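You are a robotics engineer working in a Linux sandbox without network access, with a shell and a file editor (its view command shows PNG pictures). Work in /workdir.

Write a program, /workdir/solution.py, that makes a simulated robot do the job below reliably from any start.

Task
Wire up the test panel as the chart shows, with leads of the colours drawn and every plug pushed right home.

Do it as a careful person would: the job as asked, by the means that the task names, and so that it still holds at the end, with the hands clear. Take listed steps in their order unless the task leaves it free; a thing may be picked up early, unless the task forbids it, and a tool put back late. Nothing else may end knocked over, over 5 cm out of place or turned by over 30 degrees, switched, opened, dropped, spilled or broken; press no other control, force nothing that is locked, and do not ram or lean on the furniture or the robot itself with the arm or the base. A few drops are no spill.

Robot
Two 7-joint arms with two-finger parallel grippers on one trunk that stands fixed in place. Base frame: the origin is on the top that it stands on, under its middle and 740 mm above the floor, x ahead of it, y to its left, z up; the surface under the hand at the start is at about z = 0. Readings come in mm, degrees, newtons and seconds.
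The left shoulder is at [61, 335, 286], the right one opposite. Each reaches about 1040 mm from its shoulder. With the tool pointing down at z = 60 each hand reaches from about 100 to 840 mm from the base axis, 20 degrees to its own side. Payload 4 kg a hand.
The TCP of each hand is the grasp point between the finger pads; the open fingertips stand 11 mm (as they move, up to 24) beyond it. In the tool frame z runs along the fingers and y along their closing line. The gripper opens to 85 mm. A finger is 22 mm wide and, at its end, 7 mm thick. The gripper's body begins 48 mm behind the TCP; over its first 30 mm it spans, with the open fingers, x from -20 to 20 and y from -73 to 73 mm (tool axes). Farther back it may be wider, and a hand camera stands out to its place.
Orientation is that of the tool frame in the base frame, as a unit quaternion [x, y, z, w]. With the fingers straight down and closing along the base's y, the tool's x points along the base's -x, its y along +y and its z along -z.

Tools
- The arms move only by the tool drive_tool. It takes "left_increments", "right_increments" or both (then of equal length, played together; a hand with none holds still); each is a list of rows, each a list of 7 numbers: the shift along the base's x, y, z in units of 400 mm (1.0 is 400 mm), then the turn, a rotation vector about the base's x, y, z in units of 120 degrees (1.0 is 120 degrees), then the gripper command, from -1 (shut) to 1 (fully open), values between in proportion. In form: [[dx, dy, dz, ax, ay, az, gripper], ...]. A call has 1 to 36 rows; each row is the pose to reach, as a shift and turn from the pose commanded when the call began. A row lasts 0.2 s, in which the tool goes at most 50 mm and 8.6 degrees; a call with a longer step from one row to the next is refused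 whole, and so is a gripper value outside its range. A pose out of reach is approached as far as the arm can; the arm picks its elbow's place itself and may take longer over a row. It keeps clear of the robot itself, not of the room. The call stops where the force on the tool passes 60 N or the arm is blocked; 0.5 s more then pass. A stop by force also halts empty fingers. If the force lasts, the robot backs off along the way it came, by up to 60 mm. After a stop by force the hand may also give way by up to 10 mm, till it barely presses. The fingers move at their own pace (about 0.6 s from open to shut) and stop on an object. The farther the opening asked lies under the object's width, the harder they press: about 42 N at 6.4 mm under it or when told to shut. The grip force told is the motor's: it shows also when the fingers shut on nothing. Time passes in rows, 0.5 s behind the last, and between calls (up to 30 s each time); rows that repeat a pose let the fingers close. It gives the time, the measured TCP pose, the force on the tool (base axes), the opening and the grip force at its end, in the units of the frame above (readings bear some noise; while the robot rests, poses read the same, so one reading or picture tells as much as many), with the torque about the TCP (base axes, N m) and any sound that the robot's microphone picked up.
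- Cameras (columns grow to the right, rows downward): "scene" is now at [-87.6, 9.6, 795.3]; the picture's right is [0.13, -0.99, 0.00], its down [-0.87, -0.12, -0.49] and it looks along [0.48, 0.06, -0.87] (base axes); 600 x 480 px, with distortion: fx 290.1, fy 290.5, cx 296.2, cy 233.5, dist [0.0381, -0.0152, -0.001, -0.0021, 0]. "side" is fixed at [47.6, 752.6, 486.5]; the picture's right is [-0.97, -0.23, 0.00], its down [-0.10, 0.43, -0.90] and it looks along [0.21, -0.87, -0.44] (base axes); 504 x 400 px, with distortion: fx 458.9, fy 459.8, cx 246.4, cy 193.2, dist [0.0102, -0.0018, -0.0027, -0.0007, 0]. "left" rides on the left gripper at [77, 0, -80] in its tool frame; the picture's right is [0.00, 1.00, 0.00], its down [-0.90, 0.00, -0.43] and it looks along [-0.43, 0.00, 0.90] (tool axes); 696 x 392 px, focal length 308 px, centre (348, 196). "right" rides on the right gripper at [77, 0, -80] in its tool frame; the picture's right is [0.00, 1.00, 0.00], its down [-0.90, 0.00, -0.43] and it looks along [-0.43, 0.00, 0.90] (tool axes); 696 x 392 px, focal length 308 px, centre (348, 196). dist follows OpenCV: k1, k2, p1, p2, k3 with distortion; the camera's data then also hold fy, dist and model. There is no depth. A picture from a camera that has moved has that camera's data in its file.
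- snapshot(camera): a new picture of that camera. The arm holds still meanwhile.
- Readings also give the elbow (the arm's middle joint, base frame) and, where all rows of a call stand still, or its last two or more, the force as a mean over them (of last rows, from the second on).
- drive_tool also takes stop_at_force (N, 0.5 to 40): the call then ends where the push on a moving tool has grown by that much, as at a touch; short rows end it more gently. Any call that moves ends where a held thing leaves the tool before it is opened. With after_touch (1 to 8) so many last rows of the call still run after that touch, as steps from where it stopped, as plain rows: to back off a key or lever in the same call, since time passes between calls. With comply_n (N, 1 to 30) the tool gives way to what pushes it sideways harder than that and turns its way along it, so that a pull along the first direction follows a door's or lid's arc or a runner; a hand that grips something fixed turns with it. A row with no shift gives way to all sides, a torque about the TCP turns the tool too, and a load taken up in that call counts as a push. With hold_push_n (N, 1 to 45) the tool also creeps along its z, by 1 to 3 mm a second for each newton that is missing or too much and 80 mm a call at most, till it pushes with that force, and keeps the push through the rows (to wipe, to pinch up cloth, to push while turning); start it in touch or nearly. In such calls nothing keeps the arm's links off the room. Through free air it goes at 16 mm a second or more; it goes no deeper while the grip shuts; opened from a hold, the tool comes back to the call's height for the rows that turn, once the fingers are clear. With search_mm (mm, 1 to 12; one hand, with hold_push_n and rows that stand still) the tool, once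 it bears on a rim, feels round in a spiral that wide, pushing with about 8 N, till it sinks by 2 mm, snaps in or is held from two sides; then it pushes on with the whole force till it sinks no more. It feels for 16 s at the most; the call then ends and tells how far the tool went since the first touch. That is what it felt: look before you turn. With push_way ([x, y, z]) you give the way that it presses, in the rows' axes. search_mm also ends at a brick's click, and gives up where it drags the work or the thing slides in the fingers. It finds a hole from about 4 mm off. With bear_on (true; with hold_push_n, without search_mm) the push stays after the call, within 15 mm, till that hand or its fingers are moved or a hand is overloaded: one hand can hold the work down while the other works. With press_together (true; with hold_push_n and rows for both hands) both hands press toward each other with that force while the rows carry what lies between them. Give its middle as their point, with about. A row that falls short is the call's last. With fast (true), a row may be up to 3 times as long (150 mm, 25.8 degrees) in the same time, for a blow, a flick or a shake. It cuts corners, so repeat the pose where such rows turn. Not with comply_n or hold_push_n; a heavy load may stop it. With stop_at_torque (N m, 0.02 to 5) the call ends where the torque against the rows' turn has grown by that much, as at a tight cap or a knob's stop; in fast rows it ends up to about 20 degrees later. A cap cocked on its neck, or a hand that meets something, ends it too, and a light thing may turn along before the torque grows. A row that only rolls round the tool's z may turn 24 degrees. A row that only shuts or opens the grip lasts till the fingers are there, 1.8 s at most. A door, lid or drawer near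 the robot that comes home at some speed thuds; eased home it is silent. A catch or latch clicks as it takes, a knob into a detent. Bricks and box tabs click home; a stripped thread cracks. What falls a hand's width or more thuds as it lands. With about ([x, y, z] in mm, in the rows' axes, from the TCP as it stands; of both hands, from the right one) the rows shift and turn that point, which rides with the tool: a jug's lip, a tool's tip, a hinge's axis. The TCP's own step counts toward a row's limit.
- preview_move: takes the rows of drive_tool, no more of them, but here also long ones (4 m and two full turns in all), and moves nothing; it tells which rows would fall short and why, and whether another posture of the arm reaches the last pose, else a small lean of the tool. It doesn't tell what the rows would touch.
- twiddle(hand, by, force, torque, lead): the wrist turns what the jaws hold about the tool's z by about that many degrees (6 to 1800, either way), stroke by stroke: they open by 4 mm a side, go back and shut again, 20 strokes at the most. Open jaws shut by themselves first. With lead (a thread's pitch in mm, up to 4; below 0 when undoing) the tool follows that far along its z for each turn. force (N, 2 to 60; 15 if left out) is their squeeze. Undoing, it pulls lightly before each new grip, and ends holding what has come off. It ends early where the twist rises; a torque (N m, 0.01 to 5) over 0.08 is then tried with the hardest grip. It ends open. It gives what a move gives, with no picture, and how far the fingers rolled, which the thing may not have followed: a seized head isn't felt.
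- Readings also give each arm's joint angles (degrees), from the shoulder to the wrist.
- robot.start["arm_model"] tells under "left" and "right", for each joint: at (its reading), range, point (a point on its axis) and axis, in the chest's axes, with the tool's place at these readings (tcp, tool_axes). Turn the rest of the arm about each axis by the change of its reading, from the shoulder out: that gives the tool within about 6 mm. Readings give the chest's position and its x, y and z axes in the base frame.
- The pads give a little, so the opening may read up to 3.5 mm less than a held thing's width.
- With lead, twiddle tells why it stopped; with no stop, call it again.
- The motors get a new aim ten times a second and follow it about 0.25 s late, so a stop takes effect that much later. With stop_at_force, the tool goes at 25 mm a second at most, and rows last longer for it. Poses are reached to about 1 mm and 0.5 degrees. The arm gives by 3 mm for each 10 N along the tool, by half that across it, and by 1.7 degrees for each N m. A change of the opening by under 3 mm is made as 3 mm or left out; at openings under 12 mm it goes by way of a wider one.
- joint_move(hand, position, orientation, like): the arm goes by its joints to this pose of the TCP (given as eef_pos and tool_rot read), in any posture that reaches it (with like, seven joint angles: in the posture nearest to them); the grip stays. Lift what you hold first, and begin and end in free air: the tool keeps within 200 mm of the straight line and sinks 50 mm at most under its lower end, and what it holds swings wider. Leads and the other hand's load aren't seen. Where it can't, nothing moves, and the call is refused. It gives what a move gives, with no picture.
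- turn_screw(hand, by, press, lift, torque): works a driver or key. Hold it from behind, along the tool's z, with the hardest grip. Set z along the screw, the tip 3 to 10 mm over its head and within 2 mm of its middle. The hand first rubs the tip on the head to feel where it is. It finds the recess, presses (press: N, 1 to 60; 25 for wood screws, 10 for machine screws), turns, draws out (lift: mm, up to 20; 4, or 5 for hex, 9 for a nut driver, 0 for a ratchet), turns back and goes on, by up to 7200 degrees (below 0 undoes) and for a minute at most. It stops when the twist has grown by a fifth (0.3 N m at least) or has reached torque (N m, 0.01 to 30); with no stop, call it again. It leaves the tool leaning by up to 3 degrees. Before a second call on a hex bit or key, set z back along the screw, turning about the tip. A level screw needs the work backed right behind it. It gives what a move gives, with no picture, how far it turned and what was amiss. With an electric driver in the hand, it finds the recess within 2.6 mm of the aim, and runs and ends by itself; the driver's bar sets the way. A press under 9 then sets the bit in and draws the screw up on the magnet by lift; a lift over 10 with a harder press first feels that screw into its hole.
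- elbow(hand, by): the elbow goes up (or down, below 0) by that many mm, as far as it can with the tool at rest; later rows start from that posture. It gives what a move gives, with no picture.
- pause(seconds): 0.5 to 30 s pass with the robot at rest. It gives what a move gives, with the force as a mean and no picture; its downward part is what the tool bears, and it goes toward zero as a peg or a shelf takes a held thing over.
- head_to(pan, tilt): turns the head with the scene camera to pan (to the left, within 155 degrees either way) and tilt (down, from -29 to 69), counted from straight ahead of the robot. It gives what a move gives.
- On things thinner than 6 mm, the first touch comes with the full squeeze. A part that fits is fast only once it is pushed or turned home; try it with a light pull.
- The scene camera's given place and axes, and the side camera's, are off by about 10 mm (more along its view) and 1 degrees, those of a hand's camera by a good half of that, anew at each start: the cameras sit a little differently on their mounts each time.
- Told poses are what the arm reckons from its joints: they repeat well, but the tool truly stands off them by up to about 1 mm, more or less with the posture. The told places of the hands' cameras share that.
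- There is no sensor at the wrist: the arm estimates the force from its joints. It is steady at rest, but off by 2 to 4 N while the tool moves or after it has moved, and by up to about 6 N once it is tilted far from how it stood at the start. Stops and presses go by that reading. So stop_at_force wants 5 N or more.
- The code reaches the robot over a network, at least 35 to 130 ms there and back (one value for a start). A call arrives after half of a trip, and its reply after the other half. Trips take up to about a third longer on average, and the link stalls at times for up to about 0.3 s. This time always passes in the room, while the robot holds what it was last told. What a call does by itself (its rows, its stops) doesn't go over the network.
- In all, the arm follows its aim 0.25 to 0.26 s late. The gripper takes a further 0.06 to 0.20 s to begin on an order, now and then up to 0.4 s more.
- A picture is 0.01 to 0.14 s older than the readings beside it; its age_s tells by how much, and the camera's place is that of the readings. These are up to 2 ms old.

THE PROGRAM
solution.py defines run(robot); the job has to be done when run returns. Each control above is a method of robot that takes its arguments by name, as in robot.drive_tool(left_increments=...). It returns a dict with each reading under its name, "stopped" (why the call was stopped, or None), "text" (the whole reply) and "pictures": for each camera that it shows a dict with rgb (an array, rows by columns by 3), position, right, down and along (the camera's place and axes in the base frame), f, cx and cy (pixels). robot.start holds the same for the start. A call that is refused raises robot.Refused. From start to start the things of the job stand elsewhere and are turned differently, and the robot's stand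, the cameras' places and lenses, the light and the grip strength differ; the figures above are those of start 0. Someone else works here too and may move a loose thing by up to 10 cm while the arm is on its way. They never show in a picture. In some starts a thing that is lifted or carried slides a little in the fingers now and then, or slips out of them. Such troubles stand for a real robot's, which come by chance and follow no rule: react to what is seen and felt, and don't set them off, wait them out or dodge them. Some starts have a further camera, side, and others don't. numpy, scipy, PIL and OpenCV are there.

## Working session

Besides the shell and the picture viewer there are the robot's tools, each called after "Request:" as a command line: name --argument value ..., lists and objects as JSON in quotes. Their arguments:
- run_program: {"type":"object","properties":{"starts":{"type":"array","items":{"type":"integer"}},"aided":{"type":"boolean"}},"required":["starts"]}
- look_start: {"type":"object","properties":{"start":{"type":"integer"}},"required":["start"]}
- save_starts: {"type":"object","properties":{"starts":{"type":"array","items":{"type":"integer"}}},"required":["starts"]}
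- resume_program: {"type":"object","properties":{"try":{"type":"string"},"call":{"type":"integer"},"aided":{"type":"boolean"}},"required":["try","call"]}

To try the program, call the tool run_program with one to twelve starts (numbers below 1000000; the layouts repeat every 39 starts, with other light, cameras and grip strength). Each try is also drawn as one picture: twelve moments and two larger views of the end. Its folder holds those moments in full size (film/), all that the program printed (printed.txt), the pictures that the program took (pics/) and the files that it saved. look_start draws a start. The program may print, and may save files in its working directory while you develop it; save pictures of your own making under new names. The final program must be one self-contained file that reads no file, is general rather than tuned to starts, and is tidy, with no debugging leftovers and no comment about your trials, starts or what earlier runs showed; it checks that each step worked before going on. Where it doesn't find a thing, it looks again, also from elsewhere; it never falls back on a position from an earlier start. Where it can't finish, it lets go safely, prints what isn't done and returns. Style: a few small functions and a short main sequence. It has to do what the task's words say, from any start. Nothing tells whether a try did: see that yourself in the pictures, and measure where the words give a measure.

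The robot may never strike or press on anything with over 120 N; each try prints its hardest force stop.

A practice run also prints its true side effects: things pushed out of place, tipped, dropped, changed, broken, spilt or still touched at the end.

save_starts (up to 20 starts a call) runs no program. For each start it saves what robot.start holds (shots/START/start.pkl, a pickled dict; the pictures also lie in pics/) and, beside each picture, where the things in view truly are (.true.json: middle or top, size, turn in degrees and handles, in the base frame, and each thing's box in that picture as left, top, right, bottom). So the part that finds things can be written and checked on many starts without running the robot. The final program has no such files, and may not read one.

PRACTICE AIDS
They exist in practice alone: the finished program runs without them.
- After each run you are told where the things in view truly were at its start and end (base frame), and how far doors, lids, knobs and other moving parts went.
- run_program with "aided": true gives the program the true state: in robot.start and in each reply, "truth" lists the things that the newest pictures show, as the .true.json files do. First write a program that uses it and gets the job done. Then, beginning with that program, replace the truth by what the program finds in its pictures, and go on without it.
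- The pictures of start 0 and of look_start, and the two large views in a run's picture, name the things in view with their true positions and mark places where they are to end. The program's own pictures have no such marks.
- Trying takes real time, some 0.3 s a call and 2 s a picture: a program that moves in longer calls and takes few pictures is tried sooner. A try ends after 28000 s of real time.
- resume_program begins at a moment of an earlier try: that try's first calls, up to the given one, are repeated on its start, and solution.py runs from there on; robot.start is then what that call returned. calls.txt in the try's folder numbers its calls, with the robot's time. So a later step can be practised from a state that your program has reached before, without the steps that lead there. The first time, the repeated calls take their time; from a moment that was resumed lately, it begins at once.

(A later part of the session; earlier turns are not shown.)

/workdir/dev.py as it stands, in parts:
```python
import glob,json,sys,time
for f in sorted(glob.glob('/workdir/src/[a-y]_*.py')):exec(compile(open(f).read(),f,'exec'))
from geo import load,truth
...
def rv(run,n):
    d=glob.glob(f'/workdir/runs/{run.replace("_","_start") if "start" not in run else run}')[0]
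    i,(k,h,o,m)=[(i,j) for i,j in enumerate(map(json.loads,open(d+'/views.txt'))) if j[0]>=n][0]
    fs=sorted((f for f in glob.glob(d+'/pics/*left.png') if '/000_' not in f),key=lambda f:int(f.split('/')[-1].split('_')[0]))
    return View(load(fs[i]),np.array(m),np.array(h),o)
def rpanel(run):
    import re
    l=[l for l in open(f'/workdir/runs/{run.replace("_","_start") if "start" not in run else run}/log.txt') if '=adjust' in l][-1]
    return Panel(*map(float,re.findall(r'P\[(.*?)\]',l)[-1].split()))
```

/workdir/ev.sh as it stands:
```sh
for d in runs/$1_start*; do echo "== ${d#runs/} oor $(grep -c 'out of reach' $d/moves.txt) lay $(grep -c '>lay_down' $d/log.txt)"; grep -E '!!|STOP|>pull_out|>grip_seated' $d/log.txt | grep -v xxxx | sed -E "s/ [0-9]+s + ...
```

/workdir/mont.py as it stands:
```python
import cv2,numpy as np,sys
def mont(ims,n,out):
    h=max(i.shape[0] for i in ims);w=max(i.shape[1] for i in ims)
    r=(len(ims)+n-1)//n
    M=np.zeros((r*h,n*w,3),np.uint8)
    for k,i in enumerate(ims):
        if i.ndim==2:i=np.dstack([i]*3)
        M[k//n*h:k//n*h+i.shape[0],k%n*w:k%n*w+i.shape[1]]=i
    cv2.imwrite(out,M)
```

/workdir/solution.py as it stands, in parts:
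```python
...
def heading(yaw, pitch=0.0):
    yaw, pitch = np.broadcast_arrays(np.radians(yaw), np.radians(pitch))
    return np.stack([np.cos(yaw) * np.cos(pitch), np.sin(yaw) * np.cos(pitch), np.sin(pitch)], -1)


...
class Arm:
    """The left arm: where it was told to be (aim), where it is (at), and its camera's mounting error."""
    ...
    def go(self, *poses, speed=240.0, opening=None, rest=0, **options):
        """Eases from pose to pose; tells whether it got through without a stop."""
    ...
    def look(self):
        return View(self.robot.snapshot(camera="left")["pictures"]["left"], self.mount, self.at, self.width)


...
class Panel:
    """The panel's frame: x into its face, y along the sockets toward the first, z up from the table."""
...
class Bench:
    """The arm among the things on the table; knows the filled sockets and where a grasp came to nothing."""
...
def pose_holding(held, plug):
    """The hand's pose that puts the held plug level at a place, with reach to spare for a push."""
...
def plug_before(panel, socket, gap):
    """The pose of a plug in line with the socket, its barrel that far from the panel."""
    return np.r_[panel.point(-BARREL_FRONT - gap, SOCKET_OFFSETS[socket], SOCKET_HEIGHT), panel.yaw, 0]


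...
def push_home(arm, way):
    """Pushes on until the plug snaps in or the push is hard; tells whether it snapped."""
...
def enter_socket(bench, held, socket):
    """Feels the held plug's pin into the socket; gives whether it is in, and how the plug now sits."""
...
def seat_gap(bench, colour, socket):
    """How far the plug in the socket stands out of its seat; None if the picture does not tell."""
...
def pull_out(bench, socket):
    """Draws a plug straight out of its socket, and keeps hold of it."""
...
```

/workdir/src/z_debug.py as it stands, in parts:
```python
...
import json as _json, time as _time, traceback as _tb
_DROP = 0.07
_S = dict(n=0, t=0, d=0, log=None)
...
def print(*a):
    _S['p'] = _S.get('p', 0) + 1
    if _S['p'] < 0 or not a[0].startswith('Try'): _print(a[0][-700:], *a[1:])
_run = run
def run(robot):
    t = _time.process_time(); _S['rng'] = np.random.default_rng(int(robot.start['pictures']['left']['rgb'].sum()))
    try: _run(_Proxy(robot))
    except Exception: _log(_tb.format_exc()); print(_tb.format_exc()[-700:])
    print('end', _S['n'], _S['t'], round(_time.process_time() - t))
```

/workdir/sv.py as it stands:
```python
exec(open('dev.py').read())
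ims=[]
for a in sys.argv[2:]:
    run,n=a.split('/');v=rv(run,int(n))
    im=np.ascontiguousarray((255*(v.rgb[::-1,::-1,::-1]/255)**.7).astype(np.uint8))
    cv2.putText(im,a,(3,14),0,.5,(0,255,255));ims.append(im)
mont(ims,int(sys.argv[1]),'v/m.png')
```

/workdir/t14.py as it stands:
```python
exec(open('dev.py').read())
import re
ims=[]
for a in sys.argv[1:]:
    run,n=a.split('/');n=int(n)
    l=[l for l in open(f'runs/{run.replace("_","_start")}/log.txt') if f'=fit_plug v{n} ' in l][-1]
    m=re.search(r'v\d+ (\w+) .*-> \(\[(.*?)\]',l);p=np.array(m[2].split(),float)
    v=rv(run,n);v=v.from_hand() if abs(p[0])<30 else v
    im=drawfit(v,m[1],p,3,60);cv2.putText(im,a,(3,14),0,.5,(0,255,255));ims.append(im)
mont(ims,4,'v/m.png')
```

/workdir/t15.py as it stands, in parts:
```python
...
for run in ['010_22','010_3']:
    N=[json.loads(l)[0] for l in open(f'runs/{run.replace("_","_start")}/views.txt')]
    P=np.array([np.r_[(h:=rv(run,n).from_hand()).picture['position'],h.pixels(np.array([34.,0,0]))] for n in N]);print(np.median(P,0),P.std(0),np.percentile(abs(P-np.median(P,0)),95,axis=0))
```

Request:
run_program --starts '[47,69,68,18,17,2,4,5]'

```text
start 47: the program ran to its end; ended at 1015 s after 626 calls; force stops 0; side effects: none; picture: runs/014_start47/film.png
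truly, at the start (base frame, mm): red patch lead middle [370.0, 345.0, 3.0]; red banana plug middle [468.0, 312.0, 6.0], turned -125.0 degrees; red banana plug middle [434.0, 264.0, 6.0], turned -125.0 degrees; red patch lead middle [216.0, -128.0, 3.0]; red banana plug middle [305.0, -77.0, 6.0], turned -77.0 degrees; red banana plug middle [318.0, -133.0, 6.0], turned -77.0 degrees; yellow patch lead middle [301.0, -328.0, 3.0]; yellow banana plug middle [402.0, -348.0, 6.0], turned -118.0 degrees; yellow banana plug middle [375.0, -399.0, 6.0], turned -118.0 degrees; yellow patch lead middle [250.0, 6.0, 3.0]; yellow banana plug middle [350.0, 30.0, 6.0], turned -93.0 degrees; yellow banana plug middle [347.0, -28.0, 6.0], turned -93.0 degrees; blue patch lead middle [268.0, 132.0, 3.0]; blue banana plug middle [364.0, 169.0, 6.0], turned -85.0 degrees; blue banana plug middle [368.0, 111.0, 6.0], turned -85.0 degrees; black patch lead middle [293.0, -170.0, 3.0]
truly, at the end (base frame, mm): red patch lead middle [329.0, 125.0, 21.0]; red banana plug middle [413.0, 82.0, 42.0], turned -90.0 degrees; red banana plug middle [413.0, 158.0, 42.0], turned -90.0 degrees; red patch lead middle [320.0, 65.0, 22.0]; red banana plug middle [413.0, 122.0, 42.0], turned -90.0 degrees; red banana plug middle [413.0, 6.0, 42.0], turned -90.0 degrees; yellow patch lead middle [320.0, -88.0, 20.0]; yellow banana plug middle [411.0, -30.0, 42.0], turned -89.0 degrees; yellow banana plug middle [413.0, -146.0, 42.0], turned -90.0 degrees; yellow patch lead middle [319.0, -222.0, 24.0]; yellow banana plug middle [413.0, -258.0, 42.0], turned 90.0 degrees; yellow banana plug middle [413.0, -182.0, 42.0], turned 90.0 degrees; blue patch lead middle [321.0, -161.0, 20.0]; blue banana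 plug middle [413.0, -106.0, 42.0], turned -90.0 degrees; blue banana plug middle [413.0, -222.0, 42.0], turned -90.0 degrees; black patch lead middle [390.0, -20.0, 40.0]
end 626 1014.9 72

start 69: the program ran to its end; ended at 1127 s after 662 calls; force stops 0; side effects: none; picture: runs/014_start69/film.png
truly, at the start (base frame, mm): red patch lead middle [162.0, 224.0, 3.0]; red banana plug middle [224.0, 305.0, 6.0], turned -54.0 degrees; red banana plug middle [258.0, 258.0, 6.0], turned -54.0 degrees; red patch lead middle [81.0, -127.0, 4.0]; red banana plug middle [178.0, -80.0, 6.0], turned -79.0 degrees; red banana plug middle [176.0, -135.0, 6.0], turned -74.0 degrees; yellow patch lead middle [198.0, -347.0, 3.0]; yellow banana plug middle [299.0, -328.0, 6.0], turned -96.0 degrees; yellow banana plug middle [294.0, -386.0, 6.0], turned -96.0 degrees; yellow patch lead middle [141.0, -9.0, 3.0]; yellow banana plug middle [236.0, 30.0, 6.0], turned -84.0 degrees; yellow banana plug middle [242.0, -27.0, 6.0], turned -84.0 degrees; blue patch lead middle [51.0, 116.0, 3.0]; blue banana plug middle [151.0, 138.0, 6.0], turned -94.0 degrees; blue banana plug middle [147.0, 80.0, 6.0], turned -94.0 degrees; black patch lead middle [110.0, -195.0, 4.0]
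truly, at the end (base frame, mm): red patch lead middle [182.0, 83.0, 31.0]; red banana plug middle [263.0, 122.0, 42.0], turned -90.0 degrees; red banana plug middle [263.0, 6.0, 42.0], turned -78.0 degrees; red patch lead middle [182.0, 132.0, 21.0]; red banana plug middle [263.0, 82.0, 42.0], turned -90.0 degrees; red banana plug middle [263.0, 158.0, 42.0], turned -90.0 degrees; yellow patch lead middle [177.0, -91.0, 29.0]; yellow banana plug middle [263.0, -146.0, 42.0], turned -91.0 degrees; yellow banana plug middle [263.0, -30.0, 42.0], turned -90.0 degrees; yellow patch lead middle [168.0, -222.0, 23.0]; yellow banana plug middle [263.0, -258.0, 42.0], turned 90.0 degrees; yellow banana plug middle [263.0, -182.0, 42.0], turned 91.0 degrees; blue patch lead middle [183.0, -151.0, 28.0]; blue banana plug middle [263.0, -106.0, 42.0], turned 91.0 degrees; blue banana plug middle [263.0, -222.0, 42.0], turned 90.0 degrees; black patch lead middle [171.0, -9.0, 20.0]
end 662 1126.6 87

start 68: the program ran to its end; ended at 946 s after 595 calls; force stops 0; side effects: none; picture: runs/014_start68/film.png
truly, at the start (base frame, mm): red patch lead middle [207.0, 197.0, 3.0]; red banana plug middle [302.0, 235.0, 6.0], turned -84.0 degrees; red banana plug middle [308.0, 177.0, 6.0], turned -84.0 degrees; red patch lead middle [245.0, -101.0, 3.0]; red banana plug middle [348.0, -94.0, 6.0], turned -103.0 degrees; red banana plug middle [336.0, -151.0, 6.0], turned -102.0 degrees; yellow patch lead middle [331.0, -350.0, 3.0]; yellow banana plug middle [433.0, -336.0, 6.0], turned -98.0 degrees; yellow banana plug middle [424.0, -393.0, 6.0], turned -98.0 degrees; yellow patch lead middle [209.0, 10.0, 3.0]; yellow banana plug middle [311.0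, 21.0, 6.0], turned -100.0 degrees; yellow banana plug middle [301.0, -36.0, 6.0], turned -100.0 degrees; blue patch lead middle [275.0, 93.0, 3.0]; blue banana plug middle [371.0, 131.0, 6.0], turned -85.0 degrees; blue banana plug middle [376.0, 73.0, 6.0], turned -85.0 degrees; black patch lead middle [265.0, -227.0, 3.0]
truly, at the end (base frame, mm): red patch lead middle [320.0, 111.0, 23.0]; red banana plug middle [413.0, 158.0, 42.0], turned -90.0 degrees; red banana plug middle [413.0, 82.0, 42.0], turned -90.0 degrees; red patch lead middle [320.0, 65.0, 21.0]; red banana plug middle [413.0, 122.0, 42.0], turned -90.0 degrees; red banana plug middle [413.0, 6.0, 42.0], turned -90.0 degrees; yellow patch lead middle [332.0, -87.0, 24.0]; yellow banana plug middle [413.0, -146.0, 42.0], turned -91.0 degrees; yellow banana plug middle [413.0, -30.0, 42.0], turned -90.0 degrees; yellow patch lead middle [321.0, -213.0, 30.0]; yellow banana plug middle [413.0, -258.0, 42.0], turned 93.0 degrees; yellow banana plug middle [413.0, -182.0, 42.0], turned -90.0 degrees; blue patch lead middle [321.0, -169.0, 23.0]; blue banana plug middle [413.0, -222.0, 42.0], turned 90.0 degrees; blue banana plug middle [413.0, -106.0, 42.0], turned 91.0 degrees; black patch lead middle [320.0, -12.0, 21.0]
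end 595 945.5 55

start 18: the program ran to its end; ended at 804 s after 515 calls; force stops 0; side effects: none; picture: runs/014_start18/film.png
truly, at the start (base frame, mm): red patch lead middle [267.0, 417.0, 3.0]; red banana plug middle [368.0, 398.0, 6.0], turned -117.0 degrees; red banana plug middle [342.0, 346.0, 6.0], turned -117.0 degrees; red patch lead middle [230.0, 30.0, 3.0]; red banana plug middle [333.0, 30.0, 6.0], turned -107.0 degrees; red banana plug middle [316.0, -26.0, 6.0], turned -107.0 degrees; yellow patch lead middle [152.0, -180.0, 3.0]; yellow banana plug middle [255.0, -176.0, 6.0], turned -104.0 degrees; yellow banana plug middle [241.0, -232.0, 6.0], turned -104.0 degrees; yellow patch lead middle [239.0, 105.0, 3.0]; yellow banana plug middle [340.0, 126.0, 6.0], turned -94.0 degrees; yellow banana plug middle [335.0, 68.0, 6.0], turned -94.0 degrees; blue patch lead middle [249.0, 200.0, 3.0]; blue banana plug middle [340.0, 249.0, 6.0], turned -78.0 degrees; blue banana plug middle [352.0, 192.0, 6.0], turned -78.0 degrees; black patch lead middle [210.0, -106.0, 3.0]
truly, at the end (base frame, mm): red patch lead middle [319.0, 220.0, 20.0]; red banana plug middle [413.0, 258.0, 42.0], turned -90.0 degrees; red banana plug middle [413.0, 182.0, 42.0], turned -90.0 degrees; red patch lead middle [320.0, 165.0, 21.0]; red banana plug middle [413.0, 222.0, 42.0], turned -90.0 degrees; red banana plug middle [413.0, 106.0, 42.0], turned -90.0 degrees; yellow patch lead middle [320.0, 13.0, 21.0]; yellow banana plug middle [413.0, 70.0, 42.0], turned -90.0 degrees; yellow banana plug middle [413.0, -46.0, 42.0], turned -90.0 degrees; yellow patch lead middle [318.0, -125.0, 24.0]; yellow banana plug middle [413.0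, -158.0, 42.0], turned 90.0 degrees; yellow banana plug middle [413.0, -82.0, 42.0], turned 90.0 degrees; blue patch lead middle [321.0, -58.0, 21.0]; blue banana plug middle [413.0, -6.0, 42.0], turned -90.0 degrees; blue banana plug middle [413.0, -122.0, 42.0], turned -90.0 degrees; black patch lead middle [320.0, 89.0, 21.0]
end 515 804.4 51

start 17: the program ran to its end; ended at 816 s after 533 calls; force stops 0; side effects: none; picture: runs/014_start17/film.png
truly, at the start (base frame, mm): red patch lead middle [206.0, 283.0, 3.0]; red banana plug middle [287.0, 345.0, 6.0], turned -69.0 degrees; red banana plug middle [308.0, 291.0, 6.0], turned -69.0 degrees; red patch lead middle [260.0, -46.0, 3.0]; red banana plug middle [341.0, 18.0, 6.0], turned -68.0 degrees; red banana plug middle [362.0, -35.0, 6.0], turned -68.0 degrees; yellow patch lead middle [284.0, -232.0, 4.0]; yellow banana plug middle [398.0, -241.0, 6.0], turned -103.0 degrees; yellow banana plug middle [353.0, -293.0, 6.0], turned -109.0 degrees; yellow patch lead middle [278.0, 102.0, 3.0]; yellow banana plug middle [377.0, 131.0, 6.0], turned -90.0 degrees; yellow banana plug middle [377.0, 73.0, 6.0], turned -90.0 degrees; blue patch lead middle [296.0, 215.0, 3.0]; blue banana plug middle [390.0, 258.0, 6.0], turned -82.0 degrees; blue banana plug middle [397.0, 201.0, 6.0], turned -82.0 degrees; black patch lead middle [284.0, -198.0, 4.0]
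truly, at the end (base frame, mm): red patch lead middle [319.0, 221.0, 20.0]; red banana plug middle [413.0, 258.0, 42.0], turned -90.0 degrees; red banana plug middle [413.0, 182.0, 42.0], turned -90.0 degrees; red patch lead middle [321.0, 164.0, 21.0]; red banana plug middle [413.0, 222.0, 42.0], turned -90.0 degrees; red banana plug middle [413.0, 106.0, 42.0], turned -90.0 degrees; yellow patch lead middle [326.0, 9.0, 26.0]; yellow banana plug middle [413.0, 70.0, 42.0], turned 90.0 degrees; yellow banana plug middle [413.0, -46.0, 42.0], turned 90.0 degrees; yellow patch lead middle [318.0, -123.0, 25.0]; yellow banana plug middle [413.0, -158.0, 42.0], turned 90.0 degrees; yellow banana plug middle [413.0, -82.0, 42.0], turned 91.0 degrees; blue patch lead middle [339.0, -49.0, 29.0]; blue banana plug middle [413.0, -6.0, 42.0], turned 90.0 degrees; blue banana plug middle [413.0, -122.0, 42.0], turned -90.0 degrees; black patch lead middle [321.0, 89.0, 20.0]
end 533 815.8 57

start 2: the program ran to its end; ended at 985 s after 596 calls; force stops 0; side effects: none; picture: runs/014_start2/film.png
truly, at the start (base frame, mm): red patch lead middle [220.0, 283.0, 3.0]; red banana plug middle [299.0, 349.0, 6.0], turned -66.0 degrees; red banana plug middle [322.0, 296.0, 6.0], turned -66.0 degrees; red patch lead middle [169.0, -82.0, 3.0]; red banana plug middle [252.0, -22.0, 6.0], turned -71.0 degrees; red banana plug middle [271.0, -77.0, 6.0], turned -71.0 degrees; yellow patch lead middle [191.0, -240.0, 3.0]; yellow banana plug middle [293.0, -258.0, 6.0], turned -116.0 degrees; yellow banana plug middle [267.0, -310.0, 6.0], turned -116.0 degrees; yellow patch lead middle [160.0, 19.0, 3.0]; yellow banana plug middle [245.0, 77.0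, 6.0], turned -72.0 degrees; yellow banana plug middle [263.0, 22.0, 6.0], turned -72.0 degrees; blue patch lead middle [139.0, 195.0, 3.0]; blue banana plug middle [237.0, 226.0, 6.0], turned -89.0 degrees; blue banana plug middle [238.0, 168.0, 6.0], turned -89.0 degrees; black patch lead middle [184.0, -156.0, 3.0]
truly, at the end (base frame, mm): red patch lead middle [219.0, 169.0, 21.0]; red banana plug middle [313.0, 208.0, 42.0], turned -90.0 degrees; red banana plug middle [313.0, 132.0, 42.0], turned -90.0 degrees; red patch lead middle [225.0, 106.0, 30.0]; red banana plug middle [313.0, 56.0, 42.0], turned 117.0 degrees; red banana plug middle [313.0, 172.0, 42.0], turned -90.0 degrees; yellow patch lead middle [234.0, -36.0, 23.0]; yellow banana plug middle [313.0, -96.0, 42.0], turned -90.0 degrees; yellow banana plug middle [313.0, 20.0, 42.0], turned -90.0 degrees; yellow patch lead middle [219.0, -168.0, 24.0]; yellow banana plug middle [313.0, -208.0, 42.0], turned 90.0 degrees; yellow banana plug middle [313.0, -132.0, 42.0], turned 90.0 degrees; blue patch lead middle [283.0, -124.0, 22.0]; blue banana plug middle [313.0, -56.0, 42.0], turned 90.0 degrees; blue banana plug middle [313.0, -172.0, 42.0], turned 90.0 degrees; black patch lead middle [228.0, 35.0, 29.0]
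end 596 985.2 59

start 4: the program ran to its end; ended at 829 s after 517 calls; force stops 0; side effects: none; picture: runs/014_start4/film.png
truly, at the start (base frame, mm): red patch lead middle [152.0, 246.0, 4.0]; red banana plug middle [243.0, 292.0, 6.0], turned -79.0 degrees; red banana plug middle [255.0, 236.0, 6.0], turned -80.0 degrees; red patch lead middle [194.0, -88.0, 3.0]; red banana plug middle [279.0, -31.0, 6.0], turned -72.0 degrees; red banana plug middle [296.0, -86.0, 6.0], turned -72.0 degrees; yellow patch lead middle [280.0, -388.0, 3.0]; yellow banana plug middle [357.0, -319.0, 6.0], turned -65.0 degrees; yellow banana plug middle [382.0, -372.0, 6.0], turned -65.0 degrees; yellow patch lead middle [194.0, 55.0, 3.0]; yellow banana plug middle [289.0, 95.0, 6.0], turned -84.0 degrees; yellow banana plug middle [295.0, 37.0, 6.0], turned -84.0 degrees; blue patch lead middle [231.0, 233.0, 3.0]; blue banana plug middle [334.0, 240.0, 6.0], turned -102.0 degrees; blue banana plug middle [321.0, 183.0, 6.0], turned -102.0 degrees; black patch lead middle [221.0, -206.0, 3.0]
truly, at the end (base frame, mm): red patch lead middle [269.0, 170.0, 20.0]; red banana plug middle [363.0, 208.0, 42.0], turned -90.0 degrees; red banana plug middle [363.0, 132.0, 42.0], turned -90.0 degrees; red patch lead middle [270.0, 114.0, 21.0]; red banana plug middle [363.0, 172.0, 42.0], turned -90.0 degrees; red banana plug middle [363.0, 56.0, 42.0], turned -90.0 degrees; yellow patch lead middle [271.0, -36.0, 21.0]; yellow banana plug middle [363.0, 20.0, 42.0], turned -90.0 degrees; yellow banana plug middle [363.0, -96.0, 42.0], turned -90.0 degrees; yellow patch lead middle [268.0, -175.0, 24.0]; yellow banana plug middle [363.0, -208.0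, 42.0], turned 90.0 degrees; yellow banana plug middle [363.0, -132.0, 42.0], turned 92.0 degrees; blue patch lead middle [271.0, -110.0, 20.0]; blue banana plug middle [363.0, -56.0, 42.0], turned -90.0 degrees; blue banana plug middle [363.0, -172.0, 42.0], turned -91.0 degrees; black patch lead middle [271.0, 39.0, 21.0]
end 517 828.7 53

start 5: the program ran to its end; ended at 1065 s after 634 calls; force stops 0; side effects: none; picture: runs/014_start5/film.png
truly, at the start (base frame, mm): red patch lead middle [239.0, 325.0, 3.0]; red banana plug middle [342.0, 329.0, 6.0], turned -104.0 degrees; red banana plug middle [328.0, 273.0, 6.0], turned -104.0 degrees; red patch lead middle [183.0, -74.0, 3.0]; red banana plug middle [281.0, -45.0, 6.0], turned -90.0 degrees; red banana plug middle [281.0, -103.0, 6.0], turned -90.0 degrees; yellow patch lead middle [300.0, -261.0, 3.0]; yellow banana plug middle [404.0, -281.0, 6.0], turned -123.0 degrees; yellow banana plug middle [372.0, -329.0, 6.0], turned -123.0 degrees; yellow patch lead middle [172.0, 34.0, 3.0]; yellow banana plug middle [272.0, 57.0, 6.0], turned -93.0 degrees; yellow banana plug middle [268.0, -1.0, 6.0], turned -93.0 degrees; blue patch lead middle [164.0, 186.0, 3.0]; blue banana plug middle [263.0, 213.0, 6.0], turned -91.0 degrees; blue banana plug middle [262.0, 155.0, 6.0], turned -91.0 degrees; black patch lead middle [227.0, -189.0, 3.0]
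truly, at the end (base frame, mm): red patch lead middle [269.0, 169.0, 20.0]; red banana plug middle [363.0, 208.0, 42.0], turned -90.0 degrees; red banana plug middle [363.0, 132.0, 42.0], turned -90.0 degrees; red patch lead middle [321.0, 112.0, 29.0]; red banana plug middle [363.0, 172.0, 42.0], turned 90.0 degrees; red banana plug middle [363.0, 56.0, 42.0], turned -90.0 degrees; yellow patch lead middle [277.0, -39.0, 27.0]; yellow banana plug middle [363.0, 20.0, 42.0], turned 90.0 degrees; yellow banana plug middle [363.0, -96.0, 42.0], turned -90.0 degrees; yellow patch lead middle [276.0, -145.0, 24.0]; yellow banana plug middle [363.0, -208.0, 42.0], turned 90.0 degrees; yellow banana plug middle [363.0, -132.0, 42.0], turned 90.0 degrees; blue patch lead middle [276.0, -123.0, 29.0]; blue banana plug middle [363.0, -172.0, 42.0], turned 90.0 degrees; blue banana plug middle [363.0, -56.0, 42.0], turned -90.0 degrees; black patch lead middle [272.0, 31.0, 20.0]
end 634 1064.5 69
```

```bash
cd /workdir && sed -i "s/grep -E '!!|STOP' \$d\/log.txt/grep -E '!!|STOP|>pull_out|>grip_seated' \$d\/log.txt | grep -v xxxx/" ev.sh; sh ev.sh 014 16
```

```text
== 014_start17 oor 0 lay 2
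187 STOP INJECTED at [361.6 91.6 90.1] [-0.7 0.1 0.9]
== 014_start18 oor 0 lay 2
== 014_start2 oor 0 lay 2
155 STOP INJECTED at [275.0 46.3 311.4] [-0.3 0.3 0.3]
263 >grip_seated  black 3 5.24
394 STOP INJECTED at [270.7 411.4 345.4] [-1.2 -0.8 -1.5]
418 STOP INJECTED at [277.5 -97.3 213.7] [-1.7 -0.1 -2.0]
443 STOP :  changed by as much as w [-2.4 -0.3 -2.8]
444 STOP : it sank and bears again, or is held from two  [-2.7 0.1 -1.0]
== 014_start4 oor 0 lay 2
== 014_start47 oor 0 lay 2
69 STOP INJECTED at [365.1 330.8 369.6] [0.6 0.8 0.1]
229 STOP INJECTED at [375.5 46.3 170.1] [-0.4 -0.1 -1.4]
357 >grip_seated  yellow 5 1.82
373 STOP : the arm was blocked; the commanded pose is no [-0.8 -1.0 1.0]
399 STOP : it sank and bears again, or is held from two  [-2.6 -0.3 0.2]
502 STOP INJECTED at [373.0 -275.9 272.9] [0.7 -1.1 -0.5]
553 STOP INJECTED at [277.2 -290.6 89.9] [0.5 -0.2 -1.7]
== 014_start5 oor 0 lay 3
157 STOP INJECTED at [323.5 46.3 369.4] [-2.3 -1.1 -1.0]
177 STOP INJECTED at [313.0 145.0 199.9] [-2.1 -0.7 0.8]
326 STOP INJECTED at [326.1 -35.5 229.9] [-0.4 0.0 -0.8]
486 STOP INJECTED at [314.8 480.0 369.7] [-1.3 -0.4 0.0]
504 STOP :  changed by as much as w [-1.9 0.4 1.8]
506 !! pick_up ('the fingers did not close on the yellow plug')
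== 014_start68 oor 0 lay 4
91 STOP INJECTED at [342.6 -91.8 141.9] [1.4 -1.1 -3.1]
205 STOP INJECTED at [376.5 4.5 90.1] [0.4 -0.6 1.2]
474 STOP INJECTED at [364.1 73.5 369.5] [1.3 2.0 -0.8]
== 014_start69 oor 0 lay 4
68 STOP INJECTED at [260.3 81.4 369.8] [-0.2 1.3 -1.1]
113 STOP INJECTED at [241.4 46.7 304.3] [-0.4 2.4 0.3]
132 STOP INJECTED at [257.9 113.8 370.0] [0.2 1.9 -1.4]
184 STOP INJECTED at [162.1 99.2 90.0] [-0.2 1.7 -0.1]
315 STOP INJECTED at [258.1 -230.5 363.5] [1.5 1.9 -1.0]
517 STOP INJECTED at [180.4 -202.1 90.3] [1.1 1.7 -1.3]
```

```bash
cd /workdir && awk '$1>=338 && $1<=380' runs/014_start47/log.txt | grep -v fit_plug | cut -c1-120; grep "seat_gap  yellow 5" runs/014_start47/log.txt | tail -1; awk '$1>=340 && $1<=376' runs/014_start47/moves.txt | sed -E 's/ q( -?[0-9]+){7}//' | awk '{print $1,$3,$5,$10,$15,$16,$17,$18,$19,$20}' | tr '\n' ';' | tr -s ' '; echo; awk '$1>=245 && $1<=282' runs/014_start2/log.txt | grep -v fit_plug | cut -c1-120; awk '$1>=248 && $1<=276' runs/014_start2/moves.txt | sed -E 's/ q( -?[0-9]+){7}//' | awk '{print $1,$3,$5,$10,$15,$16,$17,$18,$19,$20}' | tr '\n' ';' | tr -s ' '; rm -f v/m.png; python sv.py 2 014_47/335 014_47/357 014_2/263 014_2/276
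```

```text
339 595s  =enter_socket -> (True (yellow [6.2 0.5 -2.4 -0.1 -4.2] True))
353 611s  =push_home  [1.0 0.0 0.0] -> False
357 614s  =seat_gap  yellow 5 -> 1.82
357 614s  >grip_seated  yellow 5 1.82
361 620s  =grip_seated -> (yellow [8.0 0.0 -1.0 0.0 0.0] True)
373 632s   STOP : the arm was blocked; the commanded pose is no [-0.8 -1.0 1.0]
375 634s  =push_home  [1.0 0.0 0.0] -> False
379 637s  =seat_gap  yellow 5 -> 1.45
379 637s =plug_first_end -> ([325.1 -184.3 5.6] ([376.1 -399.9 5.6 -30.0 0.0] [401.6 -347.4 5.6 -30.0 0.0] [371.6 -333.9
379 637s >plug_second_end  5 8 [325.1 -184.3 5.6] ([376.1 -399.9 5.6 -30.0 0.0] [401.6 -347.4 5.6 -30.0 0.0] [371.6 -333
609 1001s =seat_gap  yellow 5 -> 1.51
340 [399.6 43.8 [-5.7 ;341 [401.3 44.0 [-8.5 ;342 [402.9 44.2 [-12.6 ;343 [403.3 44.0 [-16.1 ;344 [404.3 44.3 [-20.5 ;345 [405.0 44.5 [-24.7 ;346 [405.4 44.6 [-29.6 ;347 [405.7 44.3 [-31.1 ;348 [405.9 44.2 [-31.6 ;349 [406.2 44.1 [-31.8 ;350 [406.4 44.0 [-31.9 ;351 [406.3 44.0 [-32.0 ;352 [406.3 42.7 [-1.1 ;353 [406.2 42.9 [0.3 ;354 [407.8 91.1 [0.6 ;355 [383.8 90.7 [1.8 ;356 [383.1 66.3 [-0.5 ;358 [403.8 65.7 [0.5 ;359 [403.8 65.8 [0.7 ;360 [403.6 44.1 [1.5 ;361 [403.0 43.3 [0.4 ;362 [403.0 43.5 [-4.9 ;363 [402.9 43.7 [-11.4 ;364 [403.0 43.8 [-16.4 ;365 [403.0 44.0 [-21.0 ;366 [403.9 43.8 [-26.6 ;367 [404.2 43.4 [-30.0 ;368 [404.2 43.1 [-30.6 ;369 [404.3 43.2 [-31.1 ;370 [404.7 43.0 [-31.4 ;371 [404.8 43.3 [-31.8 ;372 [405.0 43.1 [-32.0 ;373 [404.8 43.1 [-0.8 stopped in row 2 (left hand):;374 [404.7 43.1 [-1.8 ;375 [405.9 43.3 [0.4 ;376 [405.8 90.6 [1.1 ;
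245 444s  =enter_socket -> (True (black [4.9 2.1 -1.2 -0.1 -4.2] True))
259 458s  =push_home  [1.0 0.0 0.0] -> False
263 462s  =seat_gap  black 3 -> 5.24
263 462s  >grip_seated  black 3 5.24
267 468s  =grip_seated -> (black [8.0 0.0 -1.0 0.0 0.0] True)
273 474s  =push_home  [1.0 0.0 0.0] -> True
277 478s  =seat_gap  black 3 -> -0.05
277 478s =plug_first_end -> ([225.1 -43.5 5.6] ([296.3 -182.0 5.6 0.0 0.0] [296.3 -125.0 5.6 0.0 0.0] [263.3 -126.5 5.6 
277 478s >plug_second_end  3 6 [225.1 -43.5 5.6] ([296.3 -182.0 5.6 0.0 0.0] [296.3 -125.0 5.6 0.0 0.0] [263.3 -126.5 5.
280 481s  survey red(-107 139 30 43) yel(-32 -258 -24 99) yel(-58 -310 -24 99) bla(-107 -27 -78 83) bla(-138 83 -30 50)
280 481s  >pick_up  black [217.7 -26.7 5.6 -78.0 0.0]
248 [308.6 41.5 [-5.7 ;249 [311.8 41.7 [-4.8 ;250 [311.9 41.8 [-11.0 ;251 [313.7 41.9 [-15.1 ;252 [313.8 42.0 [-21.5 ;253 [313.8 42.1 [-27.0 ;254 [314.0 42.2 [-33.7 ;255 [314.0 42.3 [-35.8 ;256 [314.1 42.4 [-36.5 ;257 [313.8 42.6 [-36.7 ;258 [313.5 41.8 [-1.8 ;259 [313.6 42.6 [-4.1 ;260 [315.4 90.7 [0.3 ;261 [282.8 90.4 [-1.8 ;262 [282.7 65.7 [-2.7 ;264 [299.8 64.9 [-0.9 ;265 [299.8 65.0 [-0.9 ;266 [300.1 43.0 [-1.2 ;267 [300.1 43.0 [-1.4 ;268 [300.1 43.2 [-7.6 ;269 [302.2 43.2 [-9.5 ;270 [305.3 43.4 [-11.1 heard: snap ;271 [305.2 43.6 [-18.2 ;272 [305.3 43.3 [-4.1 ;273 [306.0 43.1 [-2.0 ;274 [305.9 90.3 [-0.8 ;275 [283.1 90.3 [-0.4 ;276 [283.1 65.8 [-0.9 ;
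```

View /workdir/v/m.png

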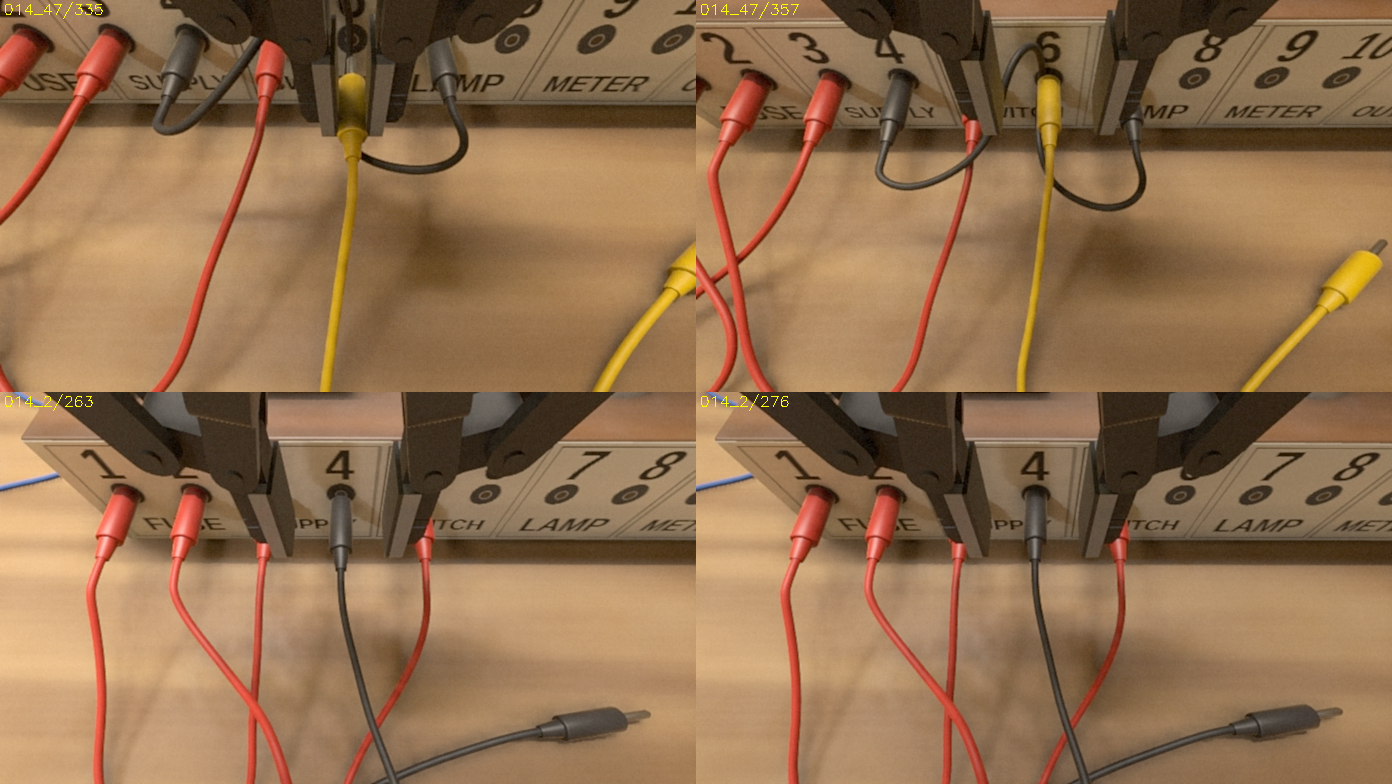

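```bash
cd /workdir && awk '$1>=228 && $1<=244' runs/014_start2/log.txt | cut -c1-150 | sed 's/([0-9. ]*) ->/->/'; for d in runs/01[024]_start*; do grep -B1 snap $d/moves.txt | grep -v snap | awk '{gsub(/\[/,"",$10); if(-$10>m)m=-$10} END{printf "%d ",m}'; done; cat > res.py <<'E'
import sys,json,glob,re
run,body=sys.argv[1],sys.stdin.read()
d='/workdir/runs/'+run
mount=json.loads(open(d+'/views.txt').readlines()[-1])[3]
P=re.findall(r'P\[(.*?)\]',[l for l in open(d+'/log.txt') if '=adjust' in l][-1])[-1].split()
src=''.join(open(f).read() for f in sorted(glob.glob('/workdir/src/[a-y]_*.py')))
src+=f'''
def run(robot):
    robot.start=robot.pause(seconds=0.5)
    arm=Arm(robot);arm.opening=0 if arm.width<14 else arm.width;arm.mount=np.array({mount});panel=Panel({",".join(P)});bench=Bench(arm,panel)
'''+''.join('    '+l+'\n' for l in body.split('\n'))
open('/workdir/solution.py','w').write(src+re.sub(r'_DROP = .*','_DROP = 0',open('/workdir/src/z_debug.py').read()))
E
python res.py 014_start47 <<'E'
bench.seated={0:'red',1:'red',2:'red',3:'black',4:'red',5:'yellow',6:'black'}
held=pull_out(bench,5)
home=pose_holding(held,plug_before(panel,5,17.5))
for ring in ([(0,25),(-14,14),(-14,-14),(0,-28),(14,-14),(14,14),(0,0)],[(0,28),(0,60),(14,60),(14,-28),(0,0)]):
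    arm.go(home,speed=40)
    arm.go(*[home+[0,y,z,0,0,0] for y,z in ring],speed=40,stop_at_force=12)
    arm.go(home-[13,0,0,0,0,0],speed=40);arm.look()
    arm.go(home-[50,0,-30,0,0,0],speed=60);arm.look()
ok,held=enter_socket(bench,held,5)
print(str(ok),push_home(arm,heading(0.)),seat_gap(bench,'yellow',5))
E
```

```text
228 402s  survey red(-109 138 30 43) yel(-55 -311 -24 99) yel(-30 -259 -24 98) blu(-13 415 126 96) bla(-28 -182 0 74) bla(-28 -125 0 58) bla(-61 -127 
228 402s  =roomiest  # [225.1 -58.5 0.0] # 45 -> [225.1 -43.5 5.6 -64.6 0.0]
228 402s  >pick_up  black [296.3 -182.0 5.6 0.0 0.0]
231 407s   =fit_plug v231 black [296.3 -182.0 5.6 0.0 0.0] -> ([294.9 -182.6 5.6 -2.3 -0.6] 0.71)
231 407s   =fit_plug v231 black [290.3 -182.0 5.6 180.0 0.0] -> ([288.9 -182.5 5.8 177.2 -2.0] 0.57)
234 409s   =fit_plug v234 black [294.9 -182.6 5.6 -2.3 -0.6] -> ([294.1 -182.3 5.6 -4.2 -1.2] 0.49)
237 413s   =fit_plug v237 black [5.2 0.0 -1.1 0.0 -0.0] -> ([4.9 2.1 -1.2 -0.1 -4.2] 0.42)
237 413s  =pick_up -> (black [4.9 2.1 -1.2 -0.1 -4.2] True)
237 413s  >trail_lead  [208.3 -90.6 5.6] 50 [278.1 94.4 42.8 0.2 4.2 0.0]
240 437s  >enter_socket  (black [4.9 2.1 -1.2 -0.1 -4.2] True) 3
243 440s   =fit_plug v243 black [4.9 2.1 -1.2 -0.1 -4.2] -> ([4.8 1.6 0.1 -0.4 -2.5] 0.48)
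243 440s   =socket_shift v243 P[325.1 0.6 0.0] 3 -> [0.0 0.0 0.0]
24 22 29 23 25 21 30 21 21 22 22 23 20 19 0 21 20 21 26 24 22 31 19 22 19 21 
```

Request:
resume_program --try "014_start47" --call 379

```text
start 47: the program ran to its end; ended at 703 s after 44 calls; force stops 0; side effects: none; picture: runs/015_start47/film.png
truly, at the start (base frame, mm): red patch lead middle [370.0, 345.0, 3.0]; red banana plug middle [468.0, 312.0, 6.0], turned -125.0 degrees; red banana plug middle [434.0, 264.0, 6.0], turned -125.0 degrees; red patch lead middle [216.0, -128.0, 3.0]; red banana plug middle [305.0, -77.0, 6.0], turned -77.0 degrees; red banana plug middle [318.0, -133.0, 6.0], turned -77.0 degrees; yellow patch lead middle [301.0, -328.0, 3.0]; yellow banana plug middle [402.0, -348.0, 6.0], turned -118.0 degrees; yellow banana plug middle [375.0, -399.0, 6.0], turned -118.0 degrees; yellow patch lead middle [250.0, 6.0, 3.0]; yellow banana plug middle [350.0, 30.0, 6.0], turned -93.0 degrees; yellow banana plug middle [347.0, -28.0, 6.0], turned -93.0 degrees; blue patch lead middle [268.0, 132.0, 3.0]; blue banana plug middle [364.0, 169.0, 6.0], turned -85.0 degrees; blue banana plug middle [368.0, 111.0, 6.0], turned -85.0 degrees; black patch lead middle [293.0, -170.0, 3.0]
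truly, at the end (base frame, mm): red patch lead middle [329.0, 125.0, 21.0]; red banana plug middle [413.0, 82.0, 42.0], turned -90.0 degrees; red banana plug middle [413.0, 158.0, 42.0], turned -90.0 degrees; red patch lead middle [320.0, 66.0, 21.0]; red banana plug middle [413.0, 122.0, 42.0], turned -90.0 degrees; red banana plug middle [413.0, 6.0, 42.0], turned -91.0 degrees; yellow patch lead middle [293.0, -64.0, 11.0]; yellow banana plug middle [411.0, -30.0, 42.0], turned -89.0 degrees; yellow banana plug middle [333.0, -178.0, 6.0], turned -135.0 degrees; yellow patch lead middle [518.0, 382.0, 18.0]; yellow banana plug middle [407.0, 419.0, 6.0], turned -104.0 degrees; yellow banana plug middle [614.0, 430.0, 6.0], turned 99.0 degrees; blue patch lead middle [294.0, 267.0, 3.0]; blue banana plug middle [310.0, 380.0, 6.0], turned -23.0 degrees; blue banana plug middle [405.0, 295.0, 7.0], turned -61.0 degrees; black patch lead middle [389.0, -21.0, 41.0]
True False 2.6779918523439505
end 44 702.6 1
```

```bash
cd /workdir && cut -c1-130 runs/015_start47/log.txt; rm -f v/m.png; python - <<'E'
import glob,cv2,numpy as np
from mont import mont
fs=sorted(glob.glob('runs/015_start47/pics/*left.png'))[-7:];print(fs)
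mont([np.ascontiguousarray((255*(cv2.imread(f)[::-1,::-1][:260,130:570]/255)**.7).astype(np.uint8)) for f in fs[:5]+fs[6:]],3,'v/m.png')
E
```

```text
1 638s >pull_out  5
1 638s  >grip_seated  yellow 5
6 644s  =grip_seated -> (yellow [8.0 0.0 -1.0 0.0 0.0] True)
8 650s  =fit_plug v8 yellow [8.0 0.0 -1.0 0.0 0.0] (3 1 0.25 0.50 2) -> ([6.6 0.4 -1.0 -0.6 -3.6] 0.46)
8 650s =pull_out -> (yellow [6.6 0.4 -1.0 -0.6 -3.6] True)
10 659s STOP ): the held thing left the tool; the commanded  [-0.8 -2.3 -2.1]
21 678s >enter_socket  (yellow [6.6 0.4 -1.0 -0.6 -3.6] True) 5
24 681s  =fit_plug v24 yellow [6.6 0.4 -1.0 -0.6 -3.6] (0.40 1 3 0.50 6) -> ([6.3 0.3 -1.4 -1.1 -3.0] 0.49)
24 681s  =socket_shift v24 P[425.1 -49.2 0.0] 5 -> [0.0 0.2 -0.2]
26 684s =enter_socket -> (True (yellow [6.6 0.4 -1.0 -0.6 -3.6] True))
40 699s =push_home  [1.0 0.0 0.0] -> False
44 703s  =fit_plug v44 yellow [410.1 -29.2 42.0 0.0 0.0] (4 1 0.10 1 0.20) (front pin) -> ([410.4 -29.5 42.0 0.2 -0.0] 1.00)
44 703s =seat_gap  yellow 5 -> 2.68
['runs/015_start47/pics/430_left.png', 'runs/015_start47/pics/435_left.png', 'runs/015_start47/pics/437_left.png', 'runs/015_start47/pics/442_left.png', 'runs/015_start47/pics/444_left.png', 'runs/015_start47/pics/447_left.png', 'runs/015_start47/pics/468_left.png']
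```

View /workdir/v/m.png

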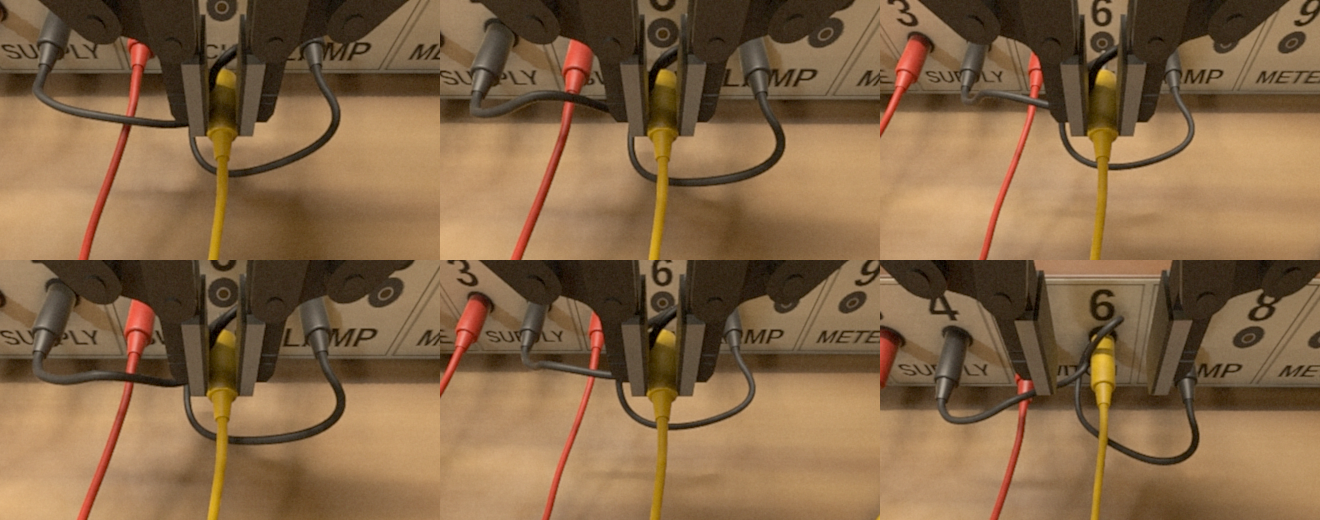

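```bash
cd /workdir && rm -f v/m.png; python t14.py 014_2/231 014_2/234 014_2/237 014_2/243
```

```text
(no output)
```

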